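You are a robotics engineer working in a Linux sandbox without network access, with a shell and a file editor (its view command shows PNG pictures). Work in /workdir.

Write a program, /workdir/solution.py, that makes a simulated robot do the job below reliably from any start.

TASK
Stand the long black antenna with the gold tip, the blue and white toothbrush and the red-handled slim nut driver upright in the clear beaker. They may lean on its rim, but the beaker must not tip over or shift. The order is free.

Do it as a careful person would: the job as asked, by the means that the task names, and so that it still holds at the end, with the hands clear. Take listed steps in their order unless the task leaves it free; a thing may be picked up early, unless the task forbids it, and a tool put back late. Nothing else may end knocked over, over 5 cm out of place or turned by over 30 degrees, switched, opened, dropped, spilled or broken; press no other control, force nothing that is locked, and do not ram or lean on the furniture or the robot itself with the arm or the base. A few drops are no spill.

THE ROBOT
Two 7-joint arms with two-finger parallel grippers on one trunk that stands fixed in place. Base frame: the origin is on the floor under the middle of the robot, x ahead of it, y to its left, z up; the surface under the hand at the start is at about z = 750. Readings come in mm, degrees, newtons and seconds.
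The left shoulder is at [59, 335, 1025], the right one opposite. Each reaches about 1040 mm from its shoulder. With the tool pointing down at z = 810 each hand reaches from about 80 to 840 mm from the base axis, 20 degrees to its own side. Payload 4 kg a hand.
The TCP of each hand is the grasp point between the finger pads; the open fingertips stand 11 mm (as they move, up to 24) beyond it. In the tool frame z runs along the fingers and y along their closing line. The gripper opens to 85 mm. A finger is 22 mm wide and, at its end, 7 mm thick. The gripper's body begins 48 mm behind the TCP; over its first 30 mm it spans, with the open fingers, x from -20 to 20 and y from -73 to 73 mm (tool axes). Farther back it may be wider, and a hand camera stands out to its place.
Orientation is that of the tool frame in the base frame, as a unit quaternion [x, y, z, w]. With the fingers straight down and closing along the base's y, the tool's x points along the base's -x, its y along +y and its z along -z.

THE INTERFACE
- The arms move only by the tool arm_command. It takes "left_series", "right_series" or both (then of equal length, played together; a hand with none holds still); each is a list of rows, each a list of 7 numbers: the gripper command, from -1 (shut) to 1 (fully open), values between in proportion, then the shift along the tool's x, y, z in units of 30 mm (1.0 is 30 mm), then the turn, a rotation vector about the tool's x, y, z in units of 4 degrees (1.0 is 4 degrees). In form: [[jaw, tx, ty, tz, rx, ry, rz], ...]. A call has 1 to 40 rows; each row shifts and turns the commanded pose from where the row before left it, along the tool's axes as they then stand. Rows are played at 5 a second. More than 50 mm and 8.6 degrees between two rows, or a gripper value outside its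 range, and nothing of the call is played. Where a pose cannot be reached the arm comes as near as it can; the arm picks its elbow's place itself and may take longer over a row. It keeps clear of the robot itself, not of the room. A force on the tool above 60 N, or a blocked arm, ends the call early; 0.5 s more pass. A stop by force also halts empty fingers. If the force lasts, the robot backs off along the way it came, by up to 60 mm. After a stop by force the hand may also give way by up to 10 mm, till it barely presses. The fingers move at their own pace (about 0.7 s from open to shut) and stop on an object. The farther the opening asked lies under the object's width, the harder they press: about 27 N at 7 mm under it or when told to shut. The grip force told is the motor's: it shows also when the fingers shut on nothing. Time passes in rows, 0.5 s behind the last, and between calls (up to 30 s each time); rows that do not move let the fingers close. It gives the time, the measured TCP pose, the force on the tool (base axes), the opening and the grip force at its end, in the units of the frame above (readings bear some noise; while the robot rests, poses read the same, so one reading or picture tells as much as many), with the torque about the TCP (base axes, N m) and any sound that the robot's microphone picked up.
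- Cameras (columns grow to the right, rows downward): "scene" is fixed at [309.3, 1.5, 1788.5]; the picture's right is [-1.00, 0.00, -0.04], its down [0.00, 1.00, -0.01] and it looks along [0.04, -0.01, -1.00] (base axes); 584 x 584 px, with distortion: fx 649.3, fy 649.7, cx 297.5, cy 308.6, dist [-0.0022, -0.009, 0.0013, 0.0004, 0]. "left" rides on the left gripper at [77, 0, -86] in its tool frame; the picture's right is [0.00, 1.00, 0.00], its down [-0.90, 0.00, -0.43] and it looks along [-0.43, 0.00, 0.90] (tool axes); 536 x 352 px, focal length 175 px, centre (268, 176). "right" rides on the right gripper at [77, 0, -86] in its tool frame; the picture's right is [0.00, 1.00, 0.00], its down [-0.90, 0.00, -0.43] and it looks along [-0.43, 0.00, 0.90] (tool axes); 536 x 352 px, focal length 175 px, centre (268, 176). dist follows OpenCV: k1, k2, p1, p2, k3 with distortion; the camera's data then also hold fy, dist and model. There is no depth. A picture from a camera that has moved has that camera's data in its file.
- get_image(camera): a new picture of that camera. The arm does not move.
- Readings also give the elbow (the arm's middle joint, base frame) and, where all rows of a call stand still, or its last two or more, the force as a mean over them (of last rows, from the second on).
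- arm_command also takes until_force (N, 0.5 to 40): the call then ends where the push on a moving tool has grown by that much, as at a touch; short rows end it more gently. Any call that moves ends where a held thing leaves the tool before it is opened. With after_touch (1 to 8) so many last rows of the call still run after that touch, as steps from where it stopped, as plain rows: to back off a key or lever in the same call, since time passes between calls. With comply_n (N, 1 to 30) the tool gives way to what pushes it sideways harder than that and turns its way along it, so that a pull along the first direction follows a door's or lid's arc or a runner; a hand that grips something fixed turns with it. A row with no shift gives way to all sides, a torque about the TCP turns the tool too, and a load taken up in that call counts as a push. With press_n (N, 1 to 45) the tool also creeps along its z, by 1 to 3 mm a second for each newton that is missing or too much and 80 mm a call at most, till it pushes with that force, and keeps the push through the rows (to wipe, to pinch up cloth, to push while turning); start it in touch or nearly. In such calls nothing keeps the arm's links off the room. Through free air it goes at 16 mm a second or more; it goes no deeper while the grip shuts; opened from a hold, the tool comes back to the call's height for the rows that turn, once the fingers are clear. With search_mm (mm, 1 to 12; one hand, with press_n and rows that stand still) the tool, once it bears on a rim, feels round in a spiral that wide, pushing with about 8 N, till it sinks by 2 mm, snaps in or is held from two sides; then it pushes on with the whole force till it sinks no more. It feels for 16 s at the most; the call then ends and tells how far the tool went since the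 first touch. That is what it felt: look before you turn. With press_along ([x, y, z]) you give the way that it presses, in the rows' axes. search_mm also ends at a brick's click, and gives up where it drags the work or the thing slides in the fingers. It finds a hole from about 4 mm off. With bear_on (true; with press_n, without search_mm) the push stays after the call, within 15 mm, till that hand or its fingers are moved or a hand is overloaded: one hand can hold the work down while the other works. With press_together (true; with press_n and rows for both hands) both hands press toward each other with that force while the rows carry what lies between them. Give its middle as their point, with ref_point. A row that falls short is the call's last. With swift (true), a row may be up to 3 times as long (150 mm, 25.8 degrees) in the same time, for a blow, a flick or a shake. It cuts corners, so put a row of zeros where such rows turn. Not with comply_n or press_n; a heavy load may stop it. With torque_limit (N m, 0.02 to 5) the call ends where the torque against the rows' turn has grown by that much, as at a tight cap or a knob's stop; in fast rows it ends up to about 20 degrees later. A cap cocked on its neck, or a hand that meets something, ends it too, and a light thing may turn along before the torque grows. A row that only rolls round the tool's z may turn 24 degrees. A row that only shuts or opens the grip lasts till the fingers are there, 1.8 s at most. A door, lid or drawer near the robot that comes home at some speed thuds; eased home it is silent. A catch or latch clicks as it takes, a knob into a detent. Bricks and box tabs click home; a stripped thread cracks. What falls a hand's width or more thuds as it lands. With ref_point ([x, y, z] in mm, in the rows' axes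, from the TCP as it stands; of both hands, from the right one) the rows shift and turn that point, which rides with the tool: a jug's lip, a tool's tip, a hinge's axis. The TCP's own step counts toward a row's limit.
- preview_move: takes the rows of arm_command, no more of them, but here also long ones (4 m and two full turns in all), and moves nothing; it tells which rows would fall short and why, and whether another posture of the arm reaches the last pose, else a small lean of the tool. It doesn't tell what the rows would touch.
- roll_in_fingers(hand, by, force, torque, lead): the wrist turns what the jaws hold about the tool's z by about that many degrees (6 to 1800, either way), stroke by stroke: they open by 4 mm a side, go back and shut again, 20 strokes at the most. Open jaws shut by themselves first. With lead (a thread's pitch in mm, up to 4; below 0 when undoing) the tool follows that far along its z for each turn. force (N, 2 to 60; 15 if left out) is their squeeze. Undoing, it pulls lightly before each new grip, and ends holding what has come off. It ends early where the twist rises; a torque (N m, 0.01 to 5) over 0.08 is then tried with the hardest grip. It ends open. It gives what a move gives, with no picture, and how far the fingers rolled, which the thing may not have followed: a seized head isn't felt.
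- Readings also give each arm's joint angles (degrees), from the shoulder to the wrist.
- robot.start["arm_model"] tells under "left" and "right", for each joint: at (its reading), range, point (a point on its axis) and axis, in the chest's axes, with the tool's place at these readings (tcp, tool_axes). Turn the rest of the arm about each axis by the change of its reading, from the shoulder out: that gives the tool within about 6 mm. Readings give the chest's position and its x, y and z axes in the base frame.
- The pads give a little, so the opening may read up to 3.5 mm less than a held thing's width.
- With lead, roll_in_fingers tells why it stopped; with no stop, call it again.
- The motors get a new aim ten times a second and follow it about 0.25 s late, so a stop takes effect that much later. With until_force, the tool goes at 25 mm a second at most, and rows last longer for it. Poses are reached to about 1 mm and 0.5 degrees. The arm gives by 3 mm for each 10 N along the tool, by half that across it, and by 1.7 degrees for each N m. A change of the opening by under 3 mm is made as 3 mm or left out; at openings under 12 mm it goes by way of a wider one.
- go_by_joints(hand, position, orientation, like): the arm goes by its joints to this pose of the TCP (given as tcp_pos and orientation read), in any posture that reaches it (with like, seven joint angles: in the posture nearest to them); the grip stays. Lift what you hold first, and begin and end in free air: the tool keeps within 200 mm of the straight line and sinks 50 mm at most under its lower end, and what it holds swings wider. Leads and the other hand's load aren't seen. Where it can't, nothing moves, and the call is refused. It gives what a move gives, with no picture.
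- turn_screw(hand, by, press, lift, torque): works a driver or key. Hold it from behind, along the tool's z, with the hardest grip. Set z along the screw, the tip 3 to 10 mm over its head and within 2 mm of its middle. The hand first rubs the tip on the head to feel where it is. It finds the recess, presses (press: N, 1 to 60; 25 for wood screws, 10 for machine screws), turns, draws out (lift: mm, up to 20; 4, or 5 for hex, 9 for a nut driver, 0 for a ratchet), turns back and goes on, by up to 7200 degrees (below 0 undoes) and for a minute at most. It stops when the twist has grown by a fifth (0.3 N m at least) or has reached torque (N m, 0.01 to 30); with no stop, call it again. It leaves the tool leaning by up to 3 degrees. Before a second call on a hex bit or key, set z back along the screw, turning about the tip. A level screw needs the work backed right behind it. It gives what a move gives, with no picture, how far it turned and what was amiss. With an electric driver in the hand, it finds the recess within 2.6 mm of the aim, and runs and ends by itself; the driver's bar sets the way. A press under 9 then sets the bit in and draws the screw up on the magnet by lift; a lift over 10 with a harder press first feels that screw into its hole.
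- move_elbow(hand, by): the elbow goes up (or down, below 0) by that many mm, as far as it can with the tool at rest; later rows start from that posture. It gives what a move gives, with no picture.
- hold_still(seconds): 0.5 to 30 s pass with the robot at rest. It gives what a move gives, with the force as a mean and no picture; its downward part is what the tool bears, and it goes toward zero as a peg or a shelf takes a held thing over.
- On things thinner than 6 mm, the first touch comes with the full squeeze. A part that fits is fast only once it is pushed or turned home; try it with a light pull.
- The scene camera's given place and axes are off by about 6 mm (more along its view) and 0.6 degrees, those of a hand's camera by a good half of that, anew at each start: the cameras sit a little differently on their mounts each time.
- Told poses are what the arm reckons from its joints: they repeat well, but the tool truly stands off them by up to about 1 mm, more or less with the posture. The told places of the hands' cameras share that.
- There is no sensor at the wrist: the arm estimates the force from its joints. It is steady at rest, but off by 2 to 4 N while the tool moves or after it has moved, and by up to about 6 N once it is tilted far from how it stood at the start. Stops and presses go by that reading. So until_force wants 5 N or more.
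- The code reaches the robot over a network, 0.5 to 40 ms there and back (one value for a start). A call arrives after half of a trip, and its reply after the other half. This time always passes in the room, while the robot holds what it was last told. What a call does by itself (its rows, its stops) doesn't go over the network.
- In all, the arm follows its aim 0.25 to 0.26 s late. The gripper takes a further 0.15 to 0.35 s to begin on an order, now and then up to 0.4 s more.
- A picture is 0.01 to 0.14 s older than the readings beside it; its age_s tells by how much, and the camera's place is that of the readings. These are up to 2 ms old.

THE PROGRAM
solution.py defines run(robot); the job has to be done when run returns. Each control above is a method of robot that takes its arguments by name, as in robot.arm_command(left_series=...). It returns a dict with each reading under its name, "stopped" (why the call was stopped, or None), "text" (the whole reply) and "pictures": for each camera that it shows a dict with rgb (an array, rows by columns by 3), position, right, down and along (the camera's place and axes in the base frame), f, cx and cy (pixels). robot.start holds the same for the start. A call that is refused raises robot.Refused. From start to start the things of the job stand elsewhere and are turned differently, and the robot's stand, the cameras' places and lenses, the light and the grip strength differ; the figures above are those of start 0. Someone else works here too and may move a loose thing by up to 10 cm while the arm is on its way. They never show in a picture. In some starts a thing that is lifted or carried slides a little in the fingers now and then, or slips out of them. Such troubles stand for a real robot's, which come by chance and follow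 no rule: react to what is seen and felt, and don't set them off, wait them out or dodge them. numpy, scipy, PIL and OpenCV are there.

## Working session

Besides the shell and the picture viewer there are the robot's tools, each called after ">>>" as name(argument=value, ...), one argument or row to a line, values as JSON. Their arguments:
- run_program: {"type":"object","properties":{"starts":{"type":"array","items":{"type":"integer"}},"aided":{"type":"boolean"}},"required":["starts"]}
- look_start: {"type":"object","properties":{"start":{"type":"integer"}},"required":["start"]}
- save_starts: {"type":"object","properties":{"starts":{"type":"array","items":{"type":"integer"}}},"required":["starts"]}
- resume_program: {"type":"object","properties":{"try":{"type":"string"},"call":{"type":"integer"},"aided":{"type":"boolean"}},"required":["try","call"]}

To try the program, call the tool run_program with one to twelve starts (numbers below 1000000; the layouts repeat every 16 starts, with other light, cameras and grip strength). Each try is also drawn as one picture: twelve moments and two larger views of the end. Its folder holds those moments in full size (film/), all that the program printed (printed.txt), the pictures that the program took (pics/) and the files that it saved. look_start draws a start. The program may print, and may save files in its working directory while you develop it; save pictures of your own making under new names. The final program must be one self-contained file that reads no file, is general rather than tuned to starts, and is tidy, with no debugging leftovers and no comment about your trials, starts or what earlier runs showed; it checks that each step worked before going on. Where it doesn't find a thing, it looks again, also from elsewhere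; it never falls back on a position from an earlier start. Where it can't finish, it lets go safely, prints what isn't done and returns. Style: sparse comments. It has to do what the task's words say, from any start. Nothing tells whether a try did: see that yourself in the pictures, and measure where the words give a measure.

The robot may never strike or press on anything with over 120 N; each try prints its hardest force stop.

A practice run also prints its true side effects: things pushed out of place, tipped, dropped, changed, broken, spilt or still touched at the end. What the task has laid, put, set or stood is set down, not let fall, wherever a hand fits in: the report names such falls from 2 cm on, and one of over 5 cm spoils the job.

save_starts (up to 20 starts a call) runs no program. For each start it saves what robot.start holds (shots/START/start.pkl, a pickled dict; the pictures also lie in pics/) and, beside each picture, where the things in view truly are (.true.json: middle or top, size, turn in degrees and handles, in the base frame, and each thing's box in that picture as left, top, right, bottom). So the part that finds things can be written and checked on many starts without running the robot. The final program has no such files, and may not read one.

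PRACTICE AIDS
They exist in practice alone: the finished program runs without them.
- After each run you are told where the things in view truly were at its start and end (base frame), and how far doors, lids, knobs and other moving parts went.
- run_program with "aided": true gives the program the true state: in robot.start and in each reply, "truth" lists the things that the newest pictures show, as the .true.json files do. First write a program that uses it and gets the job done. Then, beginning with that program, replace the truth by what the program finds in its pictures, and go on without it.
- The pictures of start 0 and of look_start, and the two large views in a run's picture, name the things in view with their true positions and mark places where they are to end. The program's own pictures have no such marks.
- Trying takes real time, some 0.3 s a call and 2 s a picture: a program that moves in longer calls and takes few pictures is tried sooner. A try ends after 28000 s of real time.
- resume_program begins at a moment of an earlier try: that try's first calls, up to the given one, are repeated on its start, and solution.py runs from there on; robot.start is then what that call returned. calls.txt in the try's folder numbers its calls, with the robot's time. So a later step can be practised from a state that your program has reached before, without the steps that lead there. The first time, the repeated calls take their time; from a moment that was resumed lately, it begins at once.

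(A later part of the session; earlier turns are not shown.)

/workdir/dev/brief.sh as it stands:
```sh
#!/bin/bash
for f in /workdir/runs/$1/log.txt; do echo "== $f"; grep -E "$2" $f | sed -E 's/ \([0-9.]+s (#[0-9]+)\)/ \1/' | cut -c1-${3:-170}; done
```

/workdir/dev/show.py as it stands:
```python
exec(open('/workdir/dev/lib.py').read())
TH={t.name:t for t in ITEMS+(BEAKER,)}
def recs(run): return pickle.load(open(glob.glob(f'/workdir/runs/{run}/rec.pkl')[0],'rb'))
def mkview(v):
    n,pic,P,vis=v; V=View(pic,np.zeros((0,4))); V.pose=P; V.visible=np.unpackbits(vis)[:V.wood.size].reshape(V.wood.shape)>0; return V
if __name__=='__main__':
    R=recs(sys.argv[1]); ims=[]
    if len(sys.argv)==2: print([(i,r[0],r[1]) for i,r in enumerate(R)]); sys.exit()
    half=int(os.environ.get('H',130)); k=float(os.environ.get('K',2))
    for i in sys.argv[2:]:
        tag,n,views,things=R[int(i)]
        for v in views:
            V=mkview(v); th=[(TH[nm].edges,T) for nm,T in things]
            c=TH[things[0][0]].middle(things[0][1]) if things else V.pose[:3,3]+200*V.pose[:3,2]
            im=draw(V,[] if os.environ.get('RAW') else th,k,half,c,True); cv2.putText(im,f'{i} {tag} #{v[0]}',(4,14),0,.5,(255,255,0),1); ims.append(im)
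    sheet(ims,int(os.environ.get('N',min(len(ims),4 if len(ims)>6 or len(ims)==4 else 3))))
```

>>> run_program(
  starts=[203,204,205,206,207,208,209,210,211,212,213,214],
)

```text
start 203: the program ran to its end; ended at 482 s after 225 calls; force stops 0; side effects: none; picture: runs/017_start203/film.png
truly, at the start (base frame, mm): toothbrush middle [317.0, 36.0, 758.0], turned 92.0 degrees; beaker middle [517.0, -248.0, 785.0], turned 3.0 degrees; nut driver middle [446.0, 210.0, 759.0], turned -121.0 degrees; long antenna middle [511.0, -2.0, 755.0], turned -132.0 degrees; front right bare motor middle [662.0, -334.0, 771.0], turned to -0.0 degrees (shut 0.0, open 360.0); third head strap link middle [720.0, -140.0, 762.0], turned to -0.0 degrees (shut -60.0, open 60.0); second head strap link middle [733.0, -169.0, 762.0], turned to -0.0 degrees (shut -60.0, open 60.0); fourth head strap link middle [741.0, -114.0, 762.0], turned to -0.0 degrees (shut -60.0, open 60.0); first head strap link middle [759.0, -184.0, 762.0], turned to -0.0 degrees (shut -60.0, open 60.0); spiral cable wrap middle [758.0, -152.0, 756.0], turned 112.0 degrees; fifth head strap link middle [776.0, -107.0, 762.0], turned to -0.0 degrees (shut -60.0, open 60.0); sponge middle [390.0, -430.0, 766.0]; dish cloth middle [449.0, 470.0, 751.0], its own corners [[584.0, 631.0, 751.0], [290.0, 604.0, 752.0], [312.0, 311.0, 751.0], [610.0, 333.0, 752.0]], 100% lying open; sixth head strap link middle [808.0, -112.0, 762.0], turned to -0.0 degrees (shut -60.0, open 60.0); rear right bare motor middle [804.0, -288.0, 771.0], turned to -0.0 degrees (shut 0.0, open 360.0); bare quadcopter middle [765.0, -388.0, 780.0], turned -162.0 degrees
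truly, at the end (base frame, mm): toothbrush middle [487.0, -243.0, 845.0], turned 170.0 degrees; beaker middle [517.0, -248.0, 785.0], turned 3.0 degrees; nut driver middle [523.0, -261.0, 831.0], turned 20.0 degrees; long antenna middle [551.0, -217.0, 854.0], turned -124.0 degrees; cleaning dish middle [390.0, -580.0, 763.0], turned 180.0 degrees; sponge middle [390.0, -430.0, 766.0]; pliers middle [422.0, -730.0, 758.0], turned -100.0 degrees; dish cloth middle [449.0, 470.0, 751.0], its own corners [[584.0, 631.0, 751.0], [290.0, 604.0, 752.0], [312.0, 311.0, 751.0], [610.0, 333.0, 752.0]], 100% lying open
truly, parts that move: front right bare motor turns from 0 (shut) to 360 (open) degrees: -0 at the start, -0 to -0 on the way, -0 at the end; third head strap link turns from -60 (shut) to 60 (open) degrees: -0 at the start, -0 to -0 on the way, -0 at the end; second head strap link turns from -60 (shut) to 60 (open) degrees: -0 at the start, -0 to -0 on the way, -0 at the end; fourth head strap link turns from -60 (shut) to 60 (open) degrees: -0 at the start, -0 to -0 on the way, -0 at the end; first head strap link turns from -60 (shut) to 60 (open) degrees: -0 at the start, -0 to -0 on the way, -0 at the end; fifth head strap link turns from -60 (shut) to 60 (open) degrees: -0 at the start, -0 to -0 on the way, -0 at the end; sixth head strap link turns from -60 (shut) to 60 (open) degrees: -0 at the start, -0 to -0 on the way, -0 at the end; rear right bare motor turns from 0 (shut) to 360 (open) degrees: -0 at the start, -0 to -0 on the way, -0 at the end
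All three stand in the beaker.

start 204: the program ran to its end; ended at 488 s after 218 calls; force stops 0; side effects: none; picture: runs/017_start204/film.png
truly, at the start (base frame, mm): toothbrush middle [538.0, -105.0, 758.0], turned 123.0 degrees; beaker middle [388.0, -222.0, 785.0], turned 117.0 degrees; nut driver middle [257.0, 188.0, 759.0], turned -26.0 degrees; long antenna middle [622.0, 144.0, 755.0], turned -27.0 degrees; front right bare motor middle [612.0, -284.0, 771.0], turned to -0.0 degrees (shut 0.0, open 360.0); sponge middle [340.0, -380.0, 766.0]; third head strap link middle [670.0, -90.0, 762.0], turned to -0.0 degrees (shut -60.0, open 60.0); second head strap link middle [683.0, -119.0, 762.0], turned to -0.0 degrees (shut -60.0, open 60.0); first head strap link middle [709.0, -134.0, 762.0], turned to -0.0 degrees (shut -60.0, open 60.0); fourth head strap link middle [691.0, -64.0, 762.0], turned to -0.0 degrees (shut -60.0, open 60.0); spiral cable wrap middle [708.0, -102.0, 756.0], turned 112.0 degrees; fifth head strap link middle [726.0, -57.0, 762.0], turned to -0.0 degrees (shut -60.0, open 60.0); bare quadcopter middle [715.0, -338.0, 780.0], turned -162.0 degrees; rear right bare motor middle [754.0, -238.0, 771.0], turned to -0.0 degrees (shut 0.0, open 360.0)
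truly, at the end (base frame, mm): toothbrush middle [359.0, -204.0, 842.0], turned 150.0 degrees; beaker middle [388.0, -221.0, 785.0], turned 115.0 degrees; nut driver middle [392.0, -235.0, 831.0], turned 63.0 degrees; long antenna middle [428.0, -201.0, 855.0], turned -133.0 degrees; cleaning dish middle [340.0, -530.0, 763.0], turned 180.0 degrees; pliers middle [372.0, -680.0, 758.0], turned -100.0 degrees; dish cloth middle [399.0, 520.0, 751.0], its own corners [[534.0, 681.0, 751.0], [240.0, 654.0, 752.0], [262.0, 361.0, 751.0], [560.0, 383.0, 752.0]], 100% lying open; sponge middle [340.0, -380.0, 766.0]
truly, parts that move: front right bare motor turns from 0 (shut) to 360 (open) degrees: -0 at the start, -0 to -0 on the way, -0 at the end; third head strap link turns from -60 (shut) to 60 (open) degrees: -0 at the start, -0 to -0 on the way, -0 at the end; second head strap link turns from -60 (shut) to 60 (open) degrees: -0 at the start, -0 to -0 on the way, -0 at the end; first head strap link turns from -60 (shut) to 60 (open) degrees: -0 at the start, -0 to -0 on the way, -0 at the end; fourth head strap link turns from -60 (shut) to 60 (open) degrees: -0 at the start, -0 to -0 on the way, -0 at the end; fifth head strap link turns from -60 (shut) to 60 (open) degrees: -0 at the start, -0 to -0 on the way, -0 at the end; rear right bare motor turns from 0 (shut) to 360 (open) degrees: -0 at the start, -0 to -0 on the way, -0 at the end; front left bare motor turns from 0 (shut) to 360 (open) degrees: 0 at the start, 0 to 0 on the way, 0 at the end
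All three stand in the beaker.

start 205: the program ran to its end; ended at 433 s after 206 calls; force stops 0; side effects: none; picture: runs/017_start205/film.png
truly, at the start (base frame, mm): toothbrush middle [588.0, 42.0, 758.0], turned -180.0 degrees; beaker middle [362.0, 16.0, 785.0], turned 74.0 degrees; nut driver middle [375.0, 313.0, 759.0], turned -175.0 degrees; long antenna middle [586.0, 256.0, 755.0], turned -143.0 degrees; front right bare motor middle [612.0, -234.0, 771.0], turned to -0.0 degrees (shut 0.0, open 360.0); third head strap link middle [670.0, -40.0, 762.0], turned to -0.0 degrees (shut -60.0, open 60.0); second head strap link middle [683.0, -69.0, 762.0], turned to -0.0 degrees (shut -60.0, open 60.0); fourth head strap link middle [691.0, -14.0, 762.0], turned to -0.0 degrees (shut -60.0, open 60.0); first head strap link middle [709.0, -84.0, 762.0], turned to -0.0 degrees (shut -60.0, open 60.0); spiral cable wrap middle [708.0, -52.0, 756.0], turned 112.0 degrees; sponge middle [340.0, -330.0, 766.0]; fifth head strap link middle [726.0, -7.0, 762.0], turned to -0.0 degrees (shut -60.0, open 60.0); sixth head strap link middle [758.0, -12.0, 762.0], turned to -0.0 degrees (shut -60.0, open 60.0); rear right bare motor middle [754.0, -188.0, 771.0], turned to -0.0 degrees (shut 0.0, open 360.0); bare quadcopter middle [715.0, -288.0, 780.0], turned -162.0 degrees
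truly, at the end (base frame, mm): toothbrush middle [344.0, 43.0, 843.0], turned 131.0 degrees; beaker middle [362.0, 16.0, 785.0], turned 74.0 degrees; nut driver middle [362.0, 1.0, 831.0], turned -96.0 degrees; long antenna middle [401.0, -9.0, 854.0], turned 141.0 degrees; pliers middle [372.0, -630.0, 758.0], turned -100.0 degrees; cleaning dish middle [340.0, -480.0, 763.0], turned 180.0 degrees; dish cloth middle [399.0, 570.0, 751.0], its own corners [[534.0, 731.0, 751.0], [240.0, 704.0, 752.0], [262.0, 411.0, 751.0], [560.0, 433.0, 752.0]], 100% lying open; sponge middle [340.0, -330.0, 766.0]
truly, parts that move: front right bare motor turns from 0 (shut) to 360 (open) degrees: -0 at the start, -0 to -0 on the way, -0 at the end; third head strap link turns from -60 (shut) to 60 (open) degrees: -0 at the start, -0 to -0 on the way, -0 at the end; second head strap link turns from -60 (shut) to 60 (open) degrees: -0 at the start, -0 to -0 on the way, -0 at the end; fourth head strap link turns from -60 (shut) to 60 (open) degrees: -0 at the start, -0 to -0 on the way, -0 at the end; first head strap link turns from -60 (shut) to 60 (open) degrees: -0 at the start, -0 to -0 on the way, -0 at the end; fifth head strap link turns from -60 (shut) to 60 (open) degrees: -0 at the start, -0 to -0 on the way, -0 at the end; sixth head strap link turns from -60 (shut) to 60 (open) degrees: -0 at the start, -0 to -0 on the way, -0 at the end; rear right bare motor turns from 0 (shut) to 360 (open) degrees: -0 at the start, -0 to -0 on the way, -0 at the end
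All three stand in the beaker.

start 206: the program ran to its end; ended at 562 s after 268 calls; force stops 0; side effects: none; picture: runs/017_start206/film.png
truly, at the start (base frame, mm): toothbrush middle [435.0, -207.0, 758.0], turned 64.0 degrees; beaker middle [281.0, -243.0, 785.0], turned 23.0 degrees; nut driver middle [618.0, 43.0, 759.0], turned -145.0 degrees; long antenna middle [358.0, 29.0, 755.0], turned 10.0 degrees; sponge middle [340.0, -380.0, 766.0]; third head strap link middle [670.0, -90.0, 762.0], turned to -0.0 degrees (shut -60.0, open 60.0); fourth head strap link middle [691.0, -64.0, 762.0], turned to -0.0 degrees (shut -60.0, open 60.0); second head strap link middle [683.0, -119.0, 762.0], turned to -0.0 degrees (shut -60.0, open 60.0); fifth head strap link middle [726.0, -57.0, 762.0], turned to -0.0 degrees (shut -60.0, open 60.0); spiral cable wrap middle [708.0, -102.0, 756.0], turned 112.0 degrees; front right bare motor middle [612.0, -284.0, 771.0], turned to -0.0 degrees (shut 0.0, open 360.0); first head strap link middle [709.0, -134.0, 762.0], turned to -0.0 degrees (shut -60.0, open 60.0); sixth head strap link middle [758.0, -62.0, 762.0], turned to -0.0 degrees (shut -60.0, open 60.0)
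truly, at the end (base frame, mm): toothbrush middle [267.0, -212.0, 843.0], turned 118.0 degrees; beaker middle [281.0, -244.0, 785.0], turned 22.0 degrees; nut driver middle [276.0, -255.0, 831.0], turned -168.0 degrees; long antenna middle [305.0, -114.0, 755.0], turned 83.0 degrees; cleaning dish middle [340.0, -530.0, 763.0], turned 180.0 degrees; pliers middle [372.0, -680.0, 758.0], turned -100.0 degrees; dish cloth middle [399.0, 520.0, 751.0], its own corners [[534.0, 681.0, 751.0], [240.0, 654.0, 752.0], [262.0, 361.0, 751.0], [560.0, 383.0, 752.0]], 100% lying open; sponge middle [340.0, -380.0, 766.0]
truly, parts that move: third head strap link turns from -60 (shut) to 60 (open) degrees: -0 at the start, -0 to -0 on the way, -0 at the end; fourth head strap link turns from -60 (shut) to 60 (open) degrees: -0 at the start, -0 to -0 on the way, -0 at the end; second head strap link turns from -60 (shut) to 60 (open) degrees: -0 at the start, -0 to -0 on the way, -0 at the end; fifth head strap link turns from -60 (shut) to 60 (open) degrees: -0 at the start, -0 to -0 on the way, -0 at the end; front right bare motor turns from 0 (shut) to 360 (open) degrees: -0 at the start, -0 to -0 on the way, -0 at the end; first head strap link turns from -60 (shut) to 60 (open) degrees: -0 at the start, -0 to -0 on the way, -0 at the end; sixth head strap link turns from -60 (shut) to 60 (open) degrees: -0 at the start, -0 to -0 on the way, -0 at the end; front left bare motor turns from 0 (shut) to 360 (open) degrees: 0 at the start, 0 to 0 on the way, 0 at the end
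Setback: the antenna is not in the fingers
Setback: the toothbrush is not in the fingers
All three stand in the beaker.

start 207: the program ran to its end; ended at 551 s after 261 calls; force stops 0; side effects: none; picture: runs/017_start207/film.png
truly, at the start (base frame, mm): toothbrush middle [486.0, -168.0, 758.0], turned -106.0 degrees; beaker middle [308.0, -47.0, 785.0], turned 121.0 degrees; nut driver middle [368.0, 93.0, 759.0], turned -94.0 degrees; long antenna middle [586.0, 119.0, 755.0], turned -117.0 degrees; third head strap link middle [670.0, 110.0, 762.0], turned to -0.0 degrees (shut -60.0, open 60.0); fourth head strap link middle [691.0, 136.0, 762.0], turned to -0.0 degrees (shut -60.0, open 60.0); second head strap link middle [683.0, 81.0, 762.0], turned to -0.0 degrees (shut -60.0, open 60.0); sponge middle [340.0, -180.0, 766.0]; fifth head strap link middle [726.0, 143.0, 762.0], turned to -0.0 degrees (shut -60.0, open 60.0); spiral cable wrap middle [708.0, 98.0, 756.0], turned 112.0 degrees; first head strap link middle [709.0, 66.0, 762.0], turned to -0.0 degrees (shut -60.0, open 60.0); sixth head strap link middle [758.0, 138.0, 762.0], turned to -0.0 degrees (shut -60.0, open 60.0); front right bare motor middle [612.0, -84.0, 771.0], turned to -0.0 degrees (shut 0.0, open 360.0); seventh head strap link middle [788.0, 148.0, 761.0], turned to -0.0 degrees (shut -60.0, open 60.0); cleaning dish middle [340.0, -330.0, 763.0], turned 180.0 degrees; eighth head strap link middle [822.0, 179.0, 762.0], turned to -0.0 degrees (shut -60.0, open 60.0)
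truly, at the end (base frame, mm): toothbrush middle [307.0, -10.0, 840.0], turned 96.0 degrees; beaker middle [308.0, -47.0, 785.0], turned 121.0 degrees; nut driver middle [303.0, -61.0, 831.0], turned -46.0 degrees; long antenna middle [351.0, -61.0, 855.0], turned 178.0 degrees; alcohol bottle middle [440.0, -700.0, 824.0], turned 150.0 degrees; pliers middle [372.0, -480.0, 758.0], turned -100.0 degrees; cleaning dish middle [340.0, -330.0, 763.0], turned 180.0 degrees; third right small parts cabinet drawer middle [354.0, -955.0, 852.0], slid to 0.0 (shut 0.0, open 125.0); insulating tape middle [580.0, -680.0, 759.0], turned 180.0 degrees
truly, parts that move: third head strap link turns from -60 (shut) to 60 (open) degrees: -0 at the start, -0 to -0 on the way, -0 at the end; fourth head strap link turns from -60 (shut) to 60 (open) degrees: -0 at the start, -0 to -0 on the way, -0 at the end; second head strap link turns from -60 (shut) to 60 (open) degrees: -0 at the start, -0 to -0 on the way, -0 at the end; fifth head strap link turns from -60 (shut) to 60 (open) degrees: -0 at the start, -0 to -0 on the way, -0 at the end; first head strap link turns from -60 (shut) to 60 (open) degrees: -0 at the start, -0 to -0 on the way, -0 at the end; sixth head strap link turns from -60 (shut) to 60 (open) degrees: -0 at the start, -0 to -0 on the way, -0 at the end; front right bare motor turns from 0 (shut) to 360 (open) degrees: -0 at the start, -0 to -0 on the way, -0 at the end; seventh head strap link turns from -60 (shut) to 60 (open) degrees: -0 at the start, -0 to -0 on the way, -0 at the end
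Setback: the nut driver is not in the fingers
All three stand in the beaker.

start 208: the program ran to its end; ended at 431 s after 200 calls; force stops 0; side effects: none; picture: runs/017_start208/film.png
truly, at the start (base frame, mm): toothbrush middle [336.0, 83.0, 758.0], turned -79.0 degrees; beaker middle [333.0, -63.0, 785.0], turned 81.0 degrees; nut driver middle [517.0, -124.0, 759.0], turned -83.0 degrees; long antenna middle [619.0, 91.0, 755.0], turned 97.0 degrees; front right bare motor middle [612.0, -284.0, 771.0], turned to -0.0 degrees (shut 0.0, open 360.0); third head strap link middle [670.0, -90.0, 762.0], turned to -0.0 degrees (shut -60.0, open 60.0); second head strap link middle [683.0, -119.0, 762.0], turned to -0.0 degrees (shut -60.0, open 60.0); first head strap link middle [709.0, -134.0, 762.0], turned to -0.0 degrees (shut -60.0, open 60.0); fourth head strap link middle [691.0, -64.0, 762.0], turned to -0.0 degrees (shut -60.0, open 60.0); spiral cable wrap middle [708.0, -102.0, 756.0], turned 112.0 degrees; fifth head strap link middle [726.0, -57.0, 762.0], turned to -0.0 degrees (shut -60.0, open 60.0); rear right bare motor middle [754.0, -238.0, 771.0], turned to -0.0 degrees (shut 0.0, open 360.0); sixth head strap link middle [758.0, -62.0, 762.0], turned to -0.0 degrees (shut -60.0, open 60.0); bare quadcopter middle [715.0, -338.0, 780.0], turned -162.0 degrees; sponge middle [340.0, -380.0, 766.0]; seventh head strap link middle [788.0, -52.0, 761.0], turned to -0.0 degrees (shut -60.0, open 60.0)
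truly, at the end (base frame, mm): toothbrush middle [320.0, -34.0, 844.0], turned 120.0 degrees; beaker middle [333.0, -63.0, 785.0], turned 81.0 degrees; nut driver middle [334.0, -76.0, 831.0], turned -80.0 degrees; long antenna middle [374.0, -88.0, 853.0], turned 126.0 degrees; cleaning dish middle [340.0, -530.0, 763.0], turned 180.0 degrees; pliers middle [372.0, -680.0, 758.0], turned -100.0 degrees; dish cloth middle [399.0, 520.0, 751.0], its own corners [[534.0, 681.0, 751.0], [240.0, 654.0, 752.0], [262.0, 361.0, 751.0], [560.0, 383.0, 752.0]], 100% lying open; sponge middle [340.0, -380.0, 766.0]
truly, parts that move: front right bare motor turns from 0 (shut) to 360 (open) degrees: -0 at the start, -0 to -0 on the way, -0 at the end; third head strap link turns from -60 (shut) to 60 (open) degrees: -0 at the start, -0 to -0 on the way, -0 at the end; second head strap link turns from -60 (shut) to 60 (open) degrees: -0 at the start, -0 to -0 on the way, -0 at the end; first head strap link turns from -60 (shut) to 60 (open) degrees: -0 at the start, -0 to -0 on the way, -0 at the end; fourth head strap link turns from -60 (shut) to 60 (open) degrees: -0 at the start, -0 to -0 on the way, -0 at the end; fifth head strap link turns from -60 (shut) to 60 (open) degrees: -0 at the start, -0 to -0 on the way, -0 at the end; rear right bare motor turns from 0 (shut) to 360 (open) degrees: -0 at the start, -0 to -0 on the way, -0 at the end; sixth head strap link turns from -60 (shut) to 60 (open) degrees: -0 at the start, -0 to -0 on the way, -0 at the end
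All three stand in the beaker.

start 209: the program ran to its end; ended at 1386 s after 688 calls; force stops 0; side effects: none; picture: runs/017_start209/film.png
truly, at the start (base frame, mm): toothbrush middle [503.0, -220.0, 758.0], turned -120.0 degrees; beaker middle [413.0, -16.0, 785.0], turned 115.0 degrees; nut driver middle [673.0, 69.0, 759.0], turned 97.0 degrees; long antenna middle [471.0, 285.0, 755.0], turned 9.0 degrees; front right bare motor middle [612.0, -284.0, 771.0], turned to -0.0 degrees (shut 0.0, open 360.0); dish cloth middle [399.0, 520.0, 751.0], its own corners [[533.0, 681.0, 751.0], [239.0, 654.0, 752.0], [262.0, 361.0, 751.0], [560.0, 384.0, 752.0]], 100% lying open; third head strap link middle [670.0, -89.0, 762.0], turned to -0.0 degrees (shut -60.0, open 60.0); second head strap link middle [683.0, -118.0, 762.0], turned to -0.0 degrees (shut -60.0, open 60.0); sponge middle [340.0, -380.0, 766.0]; fourth head strap link middle [691.0, -63.0, 762.0], turned to -0.0 degrees (shut -60.0, open 60.0); first head strap link middle [709.0, -134.0, 762.0], turned to -0.0 degrees (shut -60.0, open 60.0); spiral cable wrap middle [708.0, -102.0, 756.0], turned 112.0 degrees; fifth head strap link middle [726.0, -57.0, 762.0], turned to -0.0 degrees (shut -60.0, open 60.0); rear right bare motor middle [754.0, -237.0, 771.0], turned to -0.0 degrees (shut 0.0, open 360.0)
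truly, at the end (base frame, mm): toothbrush middle [395.0, 22.0, 833.0], turned 97.0 degrees; beaker middle [403.0, -7.0, 785.0], turned 88.0 degrees; nut driver middle [415.0, 12.0, 832.0], turned 49.0 degrees; long antenna middle [449.0, -19.0, 854.0], turned 173.0 degrees; cleaning dish middle [340.0, -530.0, 763.0], turned -180.0 degrees; pliers middle [372.0, -680.0, 758.0], turned -100.0 degrees; dish cloth middle [399.0, 520.0, 751.0], its own corners [[533.0, 681.0, 751.0], [239.0, 654.0, 752.0], [262.0, 361.0, 751.0], [560.0, 384.0, 752.0]], 100% lying open; sponge middle [340.0, -380.0, 766.0]
truly, parts that move: front right bare motor turns from 0 (shut) to 360 (open) degrees: -0 at the start, -0 to -0 on the way, -0 at the end; third head strap link turns from -60 (shut) to 60 (open) degrees: -0 at the start, -0 to -0 on the way, -0 at the end; second head strap link turns from -60 (shut) to 60 (open) degrees: -0 at the start, -0 to -0 on the way, -0 at the end; fourth head strap link turns from -60 (shut) to 60 (open) degrees: -0 at the start, -0 to -0 on the way, -0 at the end; first head strap link turns from -60 (shut) to 60 (open) degrees: -0 at the start, -0 to -0 on the way, -0 at the end; fifth head strap link turns from -60 (shut) to 60 (open) degrees: -0 at the start, -0 to -0 on the way, -0 at the end; rear right bare motor turns from 0 (shut) to 360 (open) degrees: -0 at the start, -0 to -0 on the way, -0 at the end; sixth head strap link turns from -60 (shut) to 60 (open) degrees: -0 at the start, -0 to -0 on the way, -0 at the end
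Setback: the nut driver is not in the fingers
Setback: the nut driver is not in the fingers
Setback: the nut driver is not in the fingers
Setback: no free way for the left arm
Setback: the nut driver is not in the fingers
Setback: the nut driver is not in the fingers
Setback: the nut driver is not in the fingers
Setback: the nut driver is not in the fingers
All three stand in the beaker.

start 210: the program ran to its end; ended at 441 s after 209 calls; force stops 0; side effects: none; picture: runs/017_start210/film.png
truly, at the start (base frame, mm): toothbrush middle [402.0, 83.0, 758.0], turned 76.0 degrees; beaker middle [429.0, -93.0, 785.0], turned 153.0 degrees; nut driver middle [592.0, 25.0, 759.0], turned 64.0 degrees; long antenna middle [454.0, 268.0, 755.0], turned -161.0 degrees; third head strap link middle [670.0, -90.0, 762.0], turned to -0.0 degrees (shut -60.0, open 60.0); second head strap link middle [683.0, -119.0, 762.0], turned to -0.0 degrees (shut -60.0, open 60.0); front right bare motor middle [612.0, -284.0, 771.0], turned to -0.0 degrees (shut 0.0, open 360.0); fourth head strap link middle [691.0, -64.0, 762.0], turned to -0.0 degrees (shut -60.0, open 60.0); first head strap link middle [709.0, -134.0, 762.0], turned to -0.0 degrees (shut -60.0, open 60.0); spiral cable wrap middle [708.0, -102.0, 756.0], turned 112.0 degrees; dish cloth middle [399.0, 520.0, 751.0], its own corners [[534.0, 681.0, 751.0], [240.0, 654.0, 752.0], [262.0, 361.0, 751.0], [560.0, 383.0, 752.0]], 100% lying open; fifth head strap link middle [726.0, -57.0, 762.0], turned to -0.0 degrees (shut -60.0, open 60.0); sponge middle [340.0, -380.0, 766.0]; sixth head strap link middle [758.0, -62.0, 762.0], turned to -0.0 degrees (shut -60.0, open 60.0);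 rear right bare motor middle [754.0, -238.0, 771.0], turned to -0.0 degrees (shut 0.0, open 360.0); seventh head strap link middle [788.0, -52.0, 761.0], turned to -0.0 degrees (shut -60.0, open 60.0)
truly, at the end (base frame, mm): toothbrush middle [399.0, -77.0, 842.0], turned 156.0 degrees; beaker middle [429.0, -93.0, 785.0], turned 153.0 degrees; nut driver middle [433.0, -106.0, 831.0], turned -21.0 degrees; long antenna middle [474.0, -83.0, 854.0], turned -166.0 degrees; cleaning dish middle [340.0, -530.0, 763.0], turned 180.0 degrees; pliers middle [372.0, -680.0, 758.0], turned -100.0 degrees; dish cloth middle [399.0, 520.0, 751.0], its own corners [[534.0, 681.0, 751.0], [240.0, 654.0, 752.0], [262.0, 361.0, 751.0], [560.0, 383.0, 752.0]], 100% lying open; sponge middle [340.0, -380.0, 766.0]
truly, parts that move: third head strap link turns from -60 (shut) to 60 (open) degrees: -0 at the start, -0 to -0 on the way, -0 at the end; second head strap link turns from -60 (shut) to 60 (open) degrees: -0 at the start, -0 to -0 on the way, -0 at the end; front right bare motor turns from 0 (shut) to 360 (open) degrees: -0 at the start, -0 to -0 on the way, -0 at the end; fourth head strap link turns from -60 (shut) to 60 (open) degrees: -0 at the start, -0 to -0 on the way, -0 at the end; first head strap link turns from -60 (shut) to 60 (open) degrees: -0 at the start, -0 to -0 on the way, -0 at the end; fifth head strap link turns from -60 (shut) to 60 (open) degrees: -0 at the start, -0 to -0 on the way, -0 at the end; sixth head strap link turns from -60 (shut) to 60 (open) degrees: -0 at the start, -0 to -0 on the way, -0 at the end; rear right bare motor turns from 0 (shut) to 360 (open) degrees: -0 at the start, -0 to -0 on the way, -0 at the end
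All three stand in the beaker.

start 211: the program ran to its end; ended at 740 s after 372 calls; force stops 0; side effects: none; picture: runs/017_start211/film.png
truly, at the start (base frame, mm): toothbrush middle [609.0, -67.0, 758.0], turned 129.0 degrees; beaker middle [513.0, -434.0, 785.0], turned -4.0 degrees; nut driver middle [259.0, 22.0, 759.0], turned -83.0 degrees; long antenna middle [373.0, -132.0, 755.0], turned -22.0 degrees; sponge middle [340.0, -380.0, 766.0]; cleaning dish middle [340.0, -530.0, 763.0], turned -180.0 degrees; front left bare motor middle [663.0, -442.0, 771.0], turned to 0.0 degrees (shut 0.0, open 360.0); front right bare motor middle [612.0, -284.0, 771.0], turned to -0.0 degrees (shut 0.0, open 360.0); bare quadcopter middle [716.0, -338.0, 780.0], turned -162.0 degrees; pliers middle [372.0, -680.0, 758.0], turned -100.0 degrees
truly, at the end (base frame, mm): toothbrush middle [485.0, -418.0, 843.0], turned 152.0 degrees; beaker middle [513.0, -434.0, 785.0], turned -4.0 degrees; nut driver middle [522.0, -444.0, 831.0], turned 9.0 degrees; long antenna middle [559.0, -423.0, 853.0], turned 174.0 degrees; cleaning dish middle [340.0, -530.0, 763.0], turned -180.0 degrees; pliers middle [372.0, -680.0, 758.0], turned -100.0 degrees; dish cloth middle [399.0, 520.0, 751.0], its own corners [[533.0, 681.0, 751.0], [239.0, 654.0, 752.0], [262.0, 361.0, 751.0], [560.0, 384.0, 752.0]], 100% lying open; sponge middle [340.0, -380.0, 766.0]; lid middle [440.0, -900.0, 893.0], turned 150.0 degrees; alcohol bottle middle [440.0, -900.0, 824.0], turned 150.0 degrees
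truly, parts that move: front left bare motor turns from 0 (shut) to 360 (open) degrees: 0 at the start, 0 to 0 on the way, 0 at the end; front right bare motor turns from 0 (shut) to 360 (open) degrees: -0 at the start, -0 to -0 on the way, -0 at the end; rear left bare motor turns from 0 (shut) to 360 (open) degrees: 0 at the start, 0 to 0 on the way, 0 at the end; rear right bare motor turns from 0 (shut) to 360 (open) degrees: -0 at the start, -0 to -0 on the way, -0 at the end; first head strap link turns from -60 (shut) to 60 (open) degrees: -0 at the start, -0 to -0 on the way, -0 at the end; second head strap link turns from -60 (shut) to 60 (open) degrees: -0 at the start, -0 to -0 on the way, -0 at the end; third head strap link turns from -60 (shut) to 60 (open) degrees: -0 at the start, -0 to -0 on the way, -0 at the end; fourth head strap link turns from -60 (shut) to 60 (open) degrees: -0 at the start, -0 to -0 on the way, -0 at the end
Setback: the toothbrush is not in the fingers
Setback: the toothbrush is not in the fingers
Setback: the toothbrush is not in the fingers
All three stand in the beaker.

start 212: the program ran to its end; ended at 474 s after 225 calls; force stops 0; side effects: none; picture: runs/017_start212/film.png
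truly, at the start (base frame, mm): toothbrush middle [606.0, -10.0, 758.0], turned -21.0 degrees; beaker middle [602.0, -115.0, 785.0], turned 134.0 degrees; nut driver middle [478.0, 240.0, 759.0], turned -109.0 degrees; long antenna middle [323.0, 289.0, 755.0], turned -166.0 degrees; front right bare motor middle [612.0, -284.0, 771.0], turned to -0.0 degrees (shut 0.0, open 360.0); third head strap link middle [670.0, -89.0, 762.0], turned to -0.0 degrees (shut -60.0, open 60.0); second head strap link middle [683.0, -118.0, 762.0], turned to -0.0 degrees (shut -60.0, open 60.0); dish cloth middle [399.0, 520.0, 751.0], its own corners [[533.0, 681.0, 751.0], [239.0, 654.0, 752.0], [262.0, 361.0, 751.0], [560.0, 384.0, 752.0]], 100% lying open; fourth head strap link middle [691.0, -63.0, 762.0], turned to -0.0 degrees (shut -60.0, open 60.0); sponge middle [340.0, -380.0, 766.0]; first head strap link middle [709.0, -134.0, 762.0], turned to -0.0 degrees (shut -60.0, open 60.0); spiral cable wrap middle [708.0, -102.0, 756.0], turned 112.0 degrees; fifth head strap link middle [726.0, -57.0, 762.0], turned to -0.0 degrees (shut -60.0, open 60.0); rear right bare motor middle [754.0, -237.0, 771.0], turned to -0.0 degrees (shut 0.0, open 360.0); sixth head strap link middle [758.0, -61.0, 762.0], turned to -0.0 degrees (shut -60.0, open 60.0)
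truly, at the end (base frame, mm): toothbrush middle [625.0, -144.0, 839.0], turned -47.0 degrees; beaker middle [602.0, -115.0, 785.0], turned 134.0 degrees; nut driver middle [598.0, -100.0, 831.0], turned 127.0 degrees; long antenna middle [556.0, -120.0, 854.0], turned 15.0 degrees; cleaning dish middle [340.0, -530.0, 763.0], turned -180.0 degrees; pliers middle [372.0, -680.0, 758.0], turned -100.0 degrees; dish cloth middle [399.0, 520.0, 751.0], its own corners [[533.0, 681.0, 751.0], [239.0, 654.0, 752.0], [262.0, 361.0, 751.0], [560.0, 384.0, 752.0]], 100% lying open; sponge middle [340.0, -380.0, 766.0]
truly, parts that move: front right bare motor turns from 0 (shut) to 360 (open) degrees: -0 at the start, -0 to -0 on the way, -0 at the end; third head strap link turns from -60 (shut) to 60 (open) degrees: -0 at the start, -0 to -0 on the way, -0 at the end; second head strap link turns from -60 (shut) to 60 (open) degrees: -0 at the start, -0 to -0 on the way, -0 at the end; fourth head strap link turns from -60 (shut) to 60 (open) degrees: -0 at the start, -0 to -0 on the way, -0 at the end; first head strap link turns from -60 (shut) to 60 (open) degrees: -0 at the start, -0 to -0 on the way, -0 at the end; fifth head strap link turns from -60 (shut) to 60 (open) degrees: -0 at the start, -0 to -0 on the way, -0 at the end; rear right bare motor turns from 0 (shut) to 360 (open) degrees: -0 at the start, -0 to -0 on the way, -0 at the end; sixth head strap link turns from -60 (shut) to 60 (open) degrees: -0 at the start, -0 to -0 on the way, -0 at the end
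All three stand in the beaker.

start 213: the program ran to its end; ended at 745 s after 362 calls; force stops 0; side effects: none; picture: runs/017_start213/film.png
truly, at the start (base frame, mm): toothbrush middle [591.0, 10.0, 758.0], turned -35.0 degrees; beaker middle [334.0, -245.0, 785.0], turned -29.0 degrees; nut driver middle [384.0, 29.0, 759.0], turned -45.0 degrees; long antenna middle [467.0, 199.0, 755.0], turned -16.0 degrees; sponge middle [340.0, -380.0, 766.0]; front right bare motor middle [612.0, -284.0, 771.0], turned to -0.0 degrees (shut 0.0, open 360.0); third head strap link middle [670.0, -89.0, 762.0], turned to -0.0 degrees (shut -60.0, open 60.0); second head strap link middle [683.0, -118.0, 762.0], turned to -0.0 degrees (shut -60.0, open 60.0)
truly, at the end (base frame, mm): toothbrush middle [330.0, -214.0, 844.0], turned 94.0 degrees; beaker middle [334.0, -245.0, 785.0], turned -29.0 degrees; nut driver middle [335.0, -258.0, 831.0], turned 113.0 degrees; long antenna middle [370.0, -277.0, 852.0], turned 105.0 degrees; cleaning dish middle [340.0, -530.0, 763.0], turned -180.0 degrees; pliers middle [372.0, -680.0, 758.0], turned -100.0 degrees; dish cloth middle [399.0, 520.0, 751.0], its own corners [[533.0, 681.0, 751.0], [239.0, 654.0, 752.0], [262.0, 361.0, 751.0], [560.0, 384.0, 752.0]], 100% lying open; sponge middle [340.0, -380.0, 766.0]; alcohol bottle middle [440.0, -900.0, 824.0], turned 150.0 degrees
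truly, parts that move: front right bare motor turns from 0 (shut) to 360 (open) degrees: -0 at the start, -0 to -0 on the way, -0 at the end; third head strap link turns from -60 (shut) to 60 (open) degrees: -0 at the start, -4.9 to -0 on the way, -4.9 at the end; second head strap link turns from -60 (shut) to 60 (open) degrees: -0 at the start, -3.2 to -0 on the way, -3.2 at the end; front left bare motor turns from 0 (shut) to 360 (open) degrees: 0 at the start, 0 to 0 on the way, 0 at the end; first head strap link turns from -60 (shut) to 60 (open) degrees: -0 at the start, -1.6 to -0 on the way, -1.6 at the end; rear right bare motor turns from 0 (shut) to 360 (open) degrees: -0 at the start, -0 to -0 on the way, -0 at the end; fourth head strap link turns from -60 (shut) to 60 (open) degrees: -0 at the start, -1.1 to -0 on the way, -1.1 at the end; rear left bare motor turns from 0 (shut) to 360 (open) degrees: 0 at the start, 0 to 0 on the way, 0 at the end
Setback: the antenna is not in the fingers
Setback: the toothbrush is not in the fingers
All three stand in the beaker.

start 214: the program ran to its end; ended at 1101 s after 534 calls; force stops 0; side effects: none; picture: runs/017_start214/film.png
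truly, at the start (base frame, mm): toothbrush middle [554.0, 119.0, 758.0], turned 13.0 degrees; beaker middle [588.0, -127.0, 785.0], turned -15.0 degrees; nut driver middle [524.0, -23.0, 759.0], turned -163.0 degrees; long antenna middle [605.0, 256.0, 755.0], turned 32.0 degrees; sponge middle [390.0, -380.0, 766.0]; front right bare motor middle [662.0, -284.0, 771.0], turned to -0.0 degrees (shut 0.0, open 360.0); third head strap link middle [720.0, -90.0, 762.0], turned to -0.0 degrees (shut -60.0, open 60.0); dish cloth middle [449.0, 520.0, 751.0], its own corners [[584.0, 681.0, 751.0], [290.0, 654.0, 752.0], [312.0, 361.0, 751.0], [610.0, 383.0, 752.0]], 100% lying open; second head strap link middle [733.0, -119.0, 762.0], turned to -0.0 degrees (shut -60.0, open 60.0); fourth head strap link middle [741.0, -64.0, 762.0], turned to -0.0 degrees (shut -60.0, open 60.0); first head strap link middle [759.0, -134.0, 762.0], turned to -0.0 degrees (shut -60.0, open 60.0); spiral cable wrap middle [758.0, -102.0, 756.0], turned 112.0 degrees
truly, at the end (base frame, mm): toothbrush middle [557.0, -112.0, 843.0], turned 152.0 degrees; beaker middle [588.0, -127.0, 785.0], turned -15.0 degrees; nut driver middle [593.0, -141.0, 831.0], turned 10.0 degrees; long antenna middle [630.0, -110.0, 855.0], turned -145.0 degrees; cleaning dish middle [390.0, -530.0, 763.0], turned 180.0 degrees; pliers middle [422.0, -680.0, 758.0], turned -100.0 degrees; dish cloth middle [449.0, 520.0, 751.0], its own corners [[584.0, 681.0, 751.0], [290.0, 654.0, 752.0], [312.0, 361.0, 751.0], [610.0, 383.0, 752.0]], 100% lying open; sponge middle [390.0, -380.0, 766.0]
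truly, parts that move: front right bare motor turns from 0 (shut) to 360 (open) degrees: -0 at the start, -0 to -0 on the way, -0 at the end; third head strap link turns from -60 (shut) to 60 (open) degrees: -0 at the start, -1.6 to -0 on the way, -1.3 at the end; second head strap link turns from -60 (shut) to 60 (open) degrees: -0 at the start, -1.1 to -0 on the way, -0.6 at the end; fourth head strap link turns from -60 (shut) to 60 (open) degrees: -0 at the start, -0 to 1 on the way, 0.9 at the end; first head strap link turns from -60 (shut) to 60 (open) degrees: -0 at the start, -2.4 to -0 on the way, -1.8 at the end; rear right bare motor turns from 0 (shut) to 360 (open) degrees: -0 at the start, -0 to -0 on the way, -0 at the end; fifth head strap link turns from -60 (shut) to 60 (open) degrees: -0 at the start, -0 to 0.6 on the way, 0.3 at the end; seventh head strap link turns from -60 (shut) to 60 (open) degrees: -0 at the start, -0 to 2.6 on the way, 2.6 at the end
Setback: the nut driver is not in the fingers
Setback: the nut driver is not in the fingers
Setback: the toothbrush is not in the fingers
Setback: the toothbrush is not in the fingers
Setback: the toothbrush is not in the fingers
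All three stand in the beaker.
```

```bash
cd /workdir && dev/brief.sh '017_start206' "PRINT|STOP|presence|global=|pick |check_beaker beaker|plan " 150; python dev/show.py 017_start206 | tr -d "' " | sed 's/recog/r/g' | cut -c1-700
```

```text
== /workdir/runs/017_start206/log.txt
[  87] plan nut driver (0.8, 'left', 118, 0, -1) #38
[ 131] pick nut driver False w84.8 #55
[ 131] plan nut driver (0.8, 'left', 118, 0, -1) #55
[ 159] pick nut driver True w5.7 z23.5 #64
[ 245] fit_standing nut driver global=True q0.31 mid[ 276.  -254.4  831.2] foot[ -3.1 -13.6   3.2] lean1.9@132  #112
[ 245] presence nut driver True 0.57 q0.32 #112
[ 245] check_beaker beaker [ 280.7 -242.7]  #112
[ 245] plan antenna (3.5, 'left', 115, 0, -1) #112
[ 264] pick antenna True w6.7 z23.7 #122
[ 273] PRINT Setback: the antenna is not in the fingers
[ 313] fit_standing nut driver global=True q0.29 mid[ 275.6 -253.9  831.2] foot[ -4.2 -12.6   3.2] lean1.4@116  #144
[ 313] presence nut driver True 0.54 q0.29 #144
[ 313] fit_standing antenna global=True q0.33 mid[ 255.7 -186.2  836. ] foot[25.1 17.   5.2] lean38.5@143  #144
[ 313] presence antenna True 0.58 q0.33 #144
[ 313] check_beaker beaker [ 280.7 -243. ]  #144
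[ 313] plan toothbrush (3.2, 'left', 125, 0, -1) #144
[ 338] pick toothbrush True w10.1 z23.6 #155
[ 342]   STOP 157 arm_command stopped in row 7 (left hand): the held thing left the tool; the commanded p | None
[ 342] PRINT Setback: the toothbrush is not in the fingers
[ 392] fit_standing nut driver global=True q0.32 mid[ 274.2 -255.2  831.3] foot[ -3.4 -13.4   3.3] lean2.7@154  #185
[ 392] presence nut driver True 0.57 q0.32 #185
[ 392] fit_standing antenna global=True q0.32 mid[ 254.8 -200.4  844.6] foot[21.4 25.7  4.8] lean29.8@158  #185
[ 392] presence antenna True 0.59 q0.34 #185
[ 392] fit_standing toothbrush global=True q0.10 mid[ 274.8 -254.4  847.6] foot[ -3.6 -23.5   3.4] lean7.7@102  #185
[ 392] presence toothbrush False 0.10 q0.10 #185
[ 392] check_beaker beaker [ 280.9 -243.3]  #185
[ 419] plan toothbrush (3.1, 'left', 138, 0, -1) #199
[ 452] pick toothbrush True w9.2 z23.6 #216
[ 549] fit_standing nut driver global=True q0.20 mid[ 274.2 -253.7  831.3] foot[ -2.3 -10.9   3.4] lean3.0@172  #263
[ 549] presence nut driver True 0.45 q0.20 #263
[ 549] fit_standing antenna global=True q0.13 mid[ 272.1 -182.9  818.6] foot[ 14.4 -17.9   5.8] lean51.5@107  #263
[ 549] presence antenna True 0.58 q0.33 #263
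[ 549] fit_standing toothbrush global=True q0.23 mid[ 268.8 -216.6  845.8] foot[-26.9   8.8   3.8] lean14.4@50  #263
[ 549] presence toothbrush True 0.46 q0.23 #263
[ 549] check_beaker beaker [ 280.5 -243.4]  #263
[ 562] PRINT All three stand in the beaker.
[(0,r,11),(1,survey,23),(2,r,25),(3,r,28),(4,r,38),(5,r,48),(6,nor,50),(7,r,55),(8,r,58),(9,r,60),(10,r,62),(11,held,80),(12,held,82),(13,held,85),(14,survey,112),(15,r,116),(16,r,118),(17,r,120),(18,survey,144),(19,r,149),(20,r,151),(21,r,153),(22,survey,185),(23,r,199),(24,r,210),(25,r,212),(26,r,214),(27,held,234),(28,held,236),(29,held,238),(30,survey,263)]
```

```bash
cd /workdir && dev/brief.sh '017_start209' "PRINT|left the tool|pick .*True|check_beaker beaker|plan |lower|REFUSED|presence nut" 110 | sed -E 's/stopped.*the held.*/LEFT/'
```

```text
== /workdir/runs/017_start209/log.txt
[  73] plan nut driver (1.1, 'left', 118, 0, -1) #29
[ 108] pick nut driver True w5.6 z24.3 #44
[ 120]   STOP 50 go_by_joints LEFT
[ 120] PRINT Setback: the nut driver is not in the fingers
[ 151] presence nut driver False 0.11 q0.11 #68
[ 151] check_beaker beaker [412.9 -15.7]  #68
[ 170] plan nut driver None #80
[ 207] pick nut driver True w6.0 z25.0 #97
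[ 240] plan nut driver None #114
[ 278] pick nut driver True w6.0 z26.5 #132
[ 310] plan nut driver (1.3, 'left', 104, 0, -1) #148
[ 334] pick nut driver True w5.6 z24.4 #158
[ 338]   STOP 160 arm_command LEFT
[ 338] PRINT Setback: the nut driver is not in the fingers
[ 397] presence nut driver False 0.05 q0.05 #192
[ 397] check_beaker beaker [413.1 -16. ]  #192
[ 397] plan antenna (0.9, 'left', 115, 0, -1) #192
[ 429] pick antenna True w7.2 z24.5 #206
[ 470] lower True foot[12.3  3.6  3.2] lean10.6@14 want foot[12.9  3.5  6.6] lean10.3@15 F[-0.4, 0.1, -0.1] #2
[ 518] presence nut driver False 0.09 q0.09 #248
[ 518] check_beaker beaker [412.8 -16.7]  #248
[ 518] plan toothbrush (0.9, 'right', 125, 0, 1) #248
[ 547] pick toothbrush True w10.0 z24.2 #264
[ 588] lower True foot[-2.4  2.   4.1] lean17.2@161 want foot[-2.9  1.   6.9] lean17.1@160 F[-2.2, 1.4, 1.1] #
[ 625] presence nut driver False 0.10 q0.09 #304
[ 625] check_beaker beaker [412.9 -16.7]  #304
[ 648] plan nut driver (11.0, 'left', 104, 0, -1) #316
[ 663] pick nut driver True w5.6 z24.6 #326
[ 664]   STOP 327 arm_command LEFT
[ 664] PRINT Setback: the nut driver is not in the fingers
[ 692] PRINT Setback: no free way for the left arm
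[ 739] presence nut driver False 0.17 q0.17 #357
[ 739] check_beaker beaker [412.7 -16.7]  #357
[ 769] plan nut driver None #372
[ 792] pick nut driver True w19.6 z24.7 #382
[ 812] plan nut driver (4.8, 'right', 118, 0, -1) #392
[ 845] pick nut driver True w6.0 z24.3 #409
[ 859]   STOP 416 go_by_joints LEFT
[ 859] PRINT Setback: the nut driver is not in the fingers
[ 897] presence nut driver False 0.11 q0.11 #437
[ 897] check_beaker beaker [413.4 -15.7]  #437
[ 925] plan nut driver (11.2, 'left', 118, 24, -1) #452
[ 945] pick nut driver True w6.0 z26.8 #462
[ 946] PRINT Setback: the nut driver is not in the fingers
[ 981] presence nut driver False 0.10 q0.10 #482
[ 981] check_beaker beaker [413.1 -15.7]  #482
[1002] plan nut driver (10.8, 'left', 118, 24, 1) #494
[1021] pick nut driver True w6.0 z26.7 #504
[1029]   STOP 508 go_by_joints LEFT
[1029] PRINT Setback: the nut driver is not in the fingers
[1078] presence nut driver False 0.08 q0.08 #534
[1078] check_beaker beaker [413.1 -15.7]  #534
[1097] plan nut driver (10.8, 'left', 118, 12, -1) #545
[1118] pick nut driver True w6.0 z26.3 #555
[1121]   STOP 557 arm_command LEFT
[1121] PRINT Setback: the nut driver is not in the fingers
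[1169] presence nut driver False 0.13 q0.13 #583
[1169] check_beaker beaker [414.1 -16.1]  #583
[1193] plan nut driver (12.1, 'left', 118, 12, 1) #596
[1212] pick nut driver True w6.0 z26.0 #606
[1240] lower False foot[ 2.4 15.1 71.7] lean1.7@74 want foot[ 2.4 13.5  6.3] lean2.0@80 F[-0.5, -0.2, 1.1] #62
[1266] check_beaker beaker [413.6 -15.8]  #634
[1313] lower True foot[-1.  14.3  3.8] lean1.9@95 want foot[-1.2 13.7  6.3] lean2.0@95 F[-1.1, -0.7, 2.2] #656
[1369] presence nut driver True 0.54 q0.29 #681
[1369] check_beaker beaker [413.6 -15.8]  #681
[1386] PRINT All three stand in the beaker.
```

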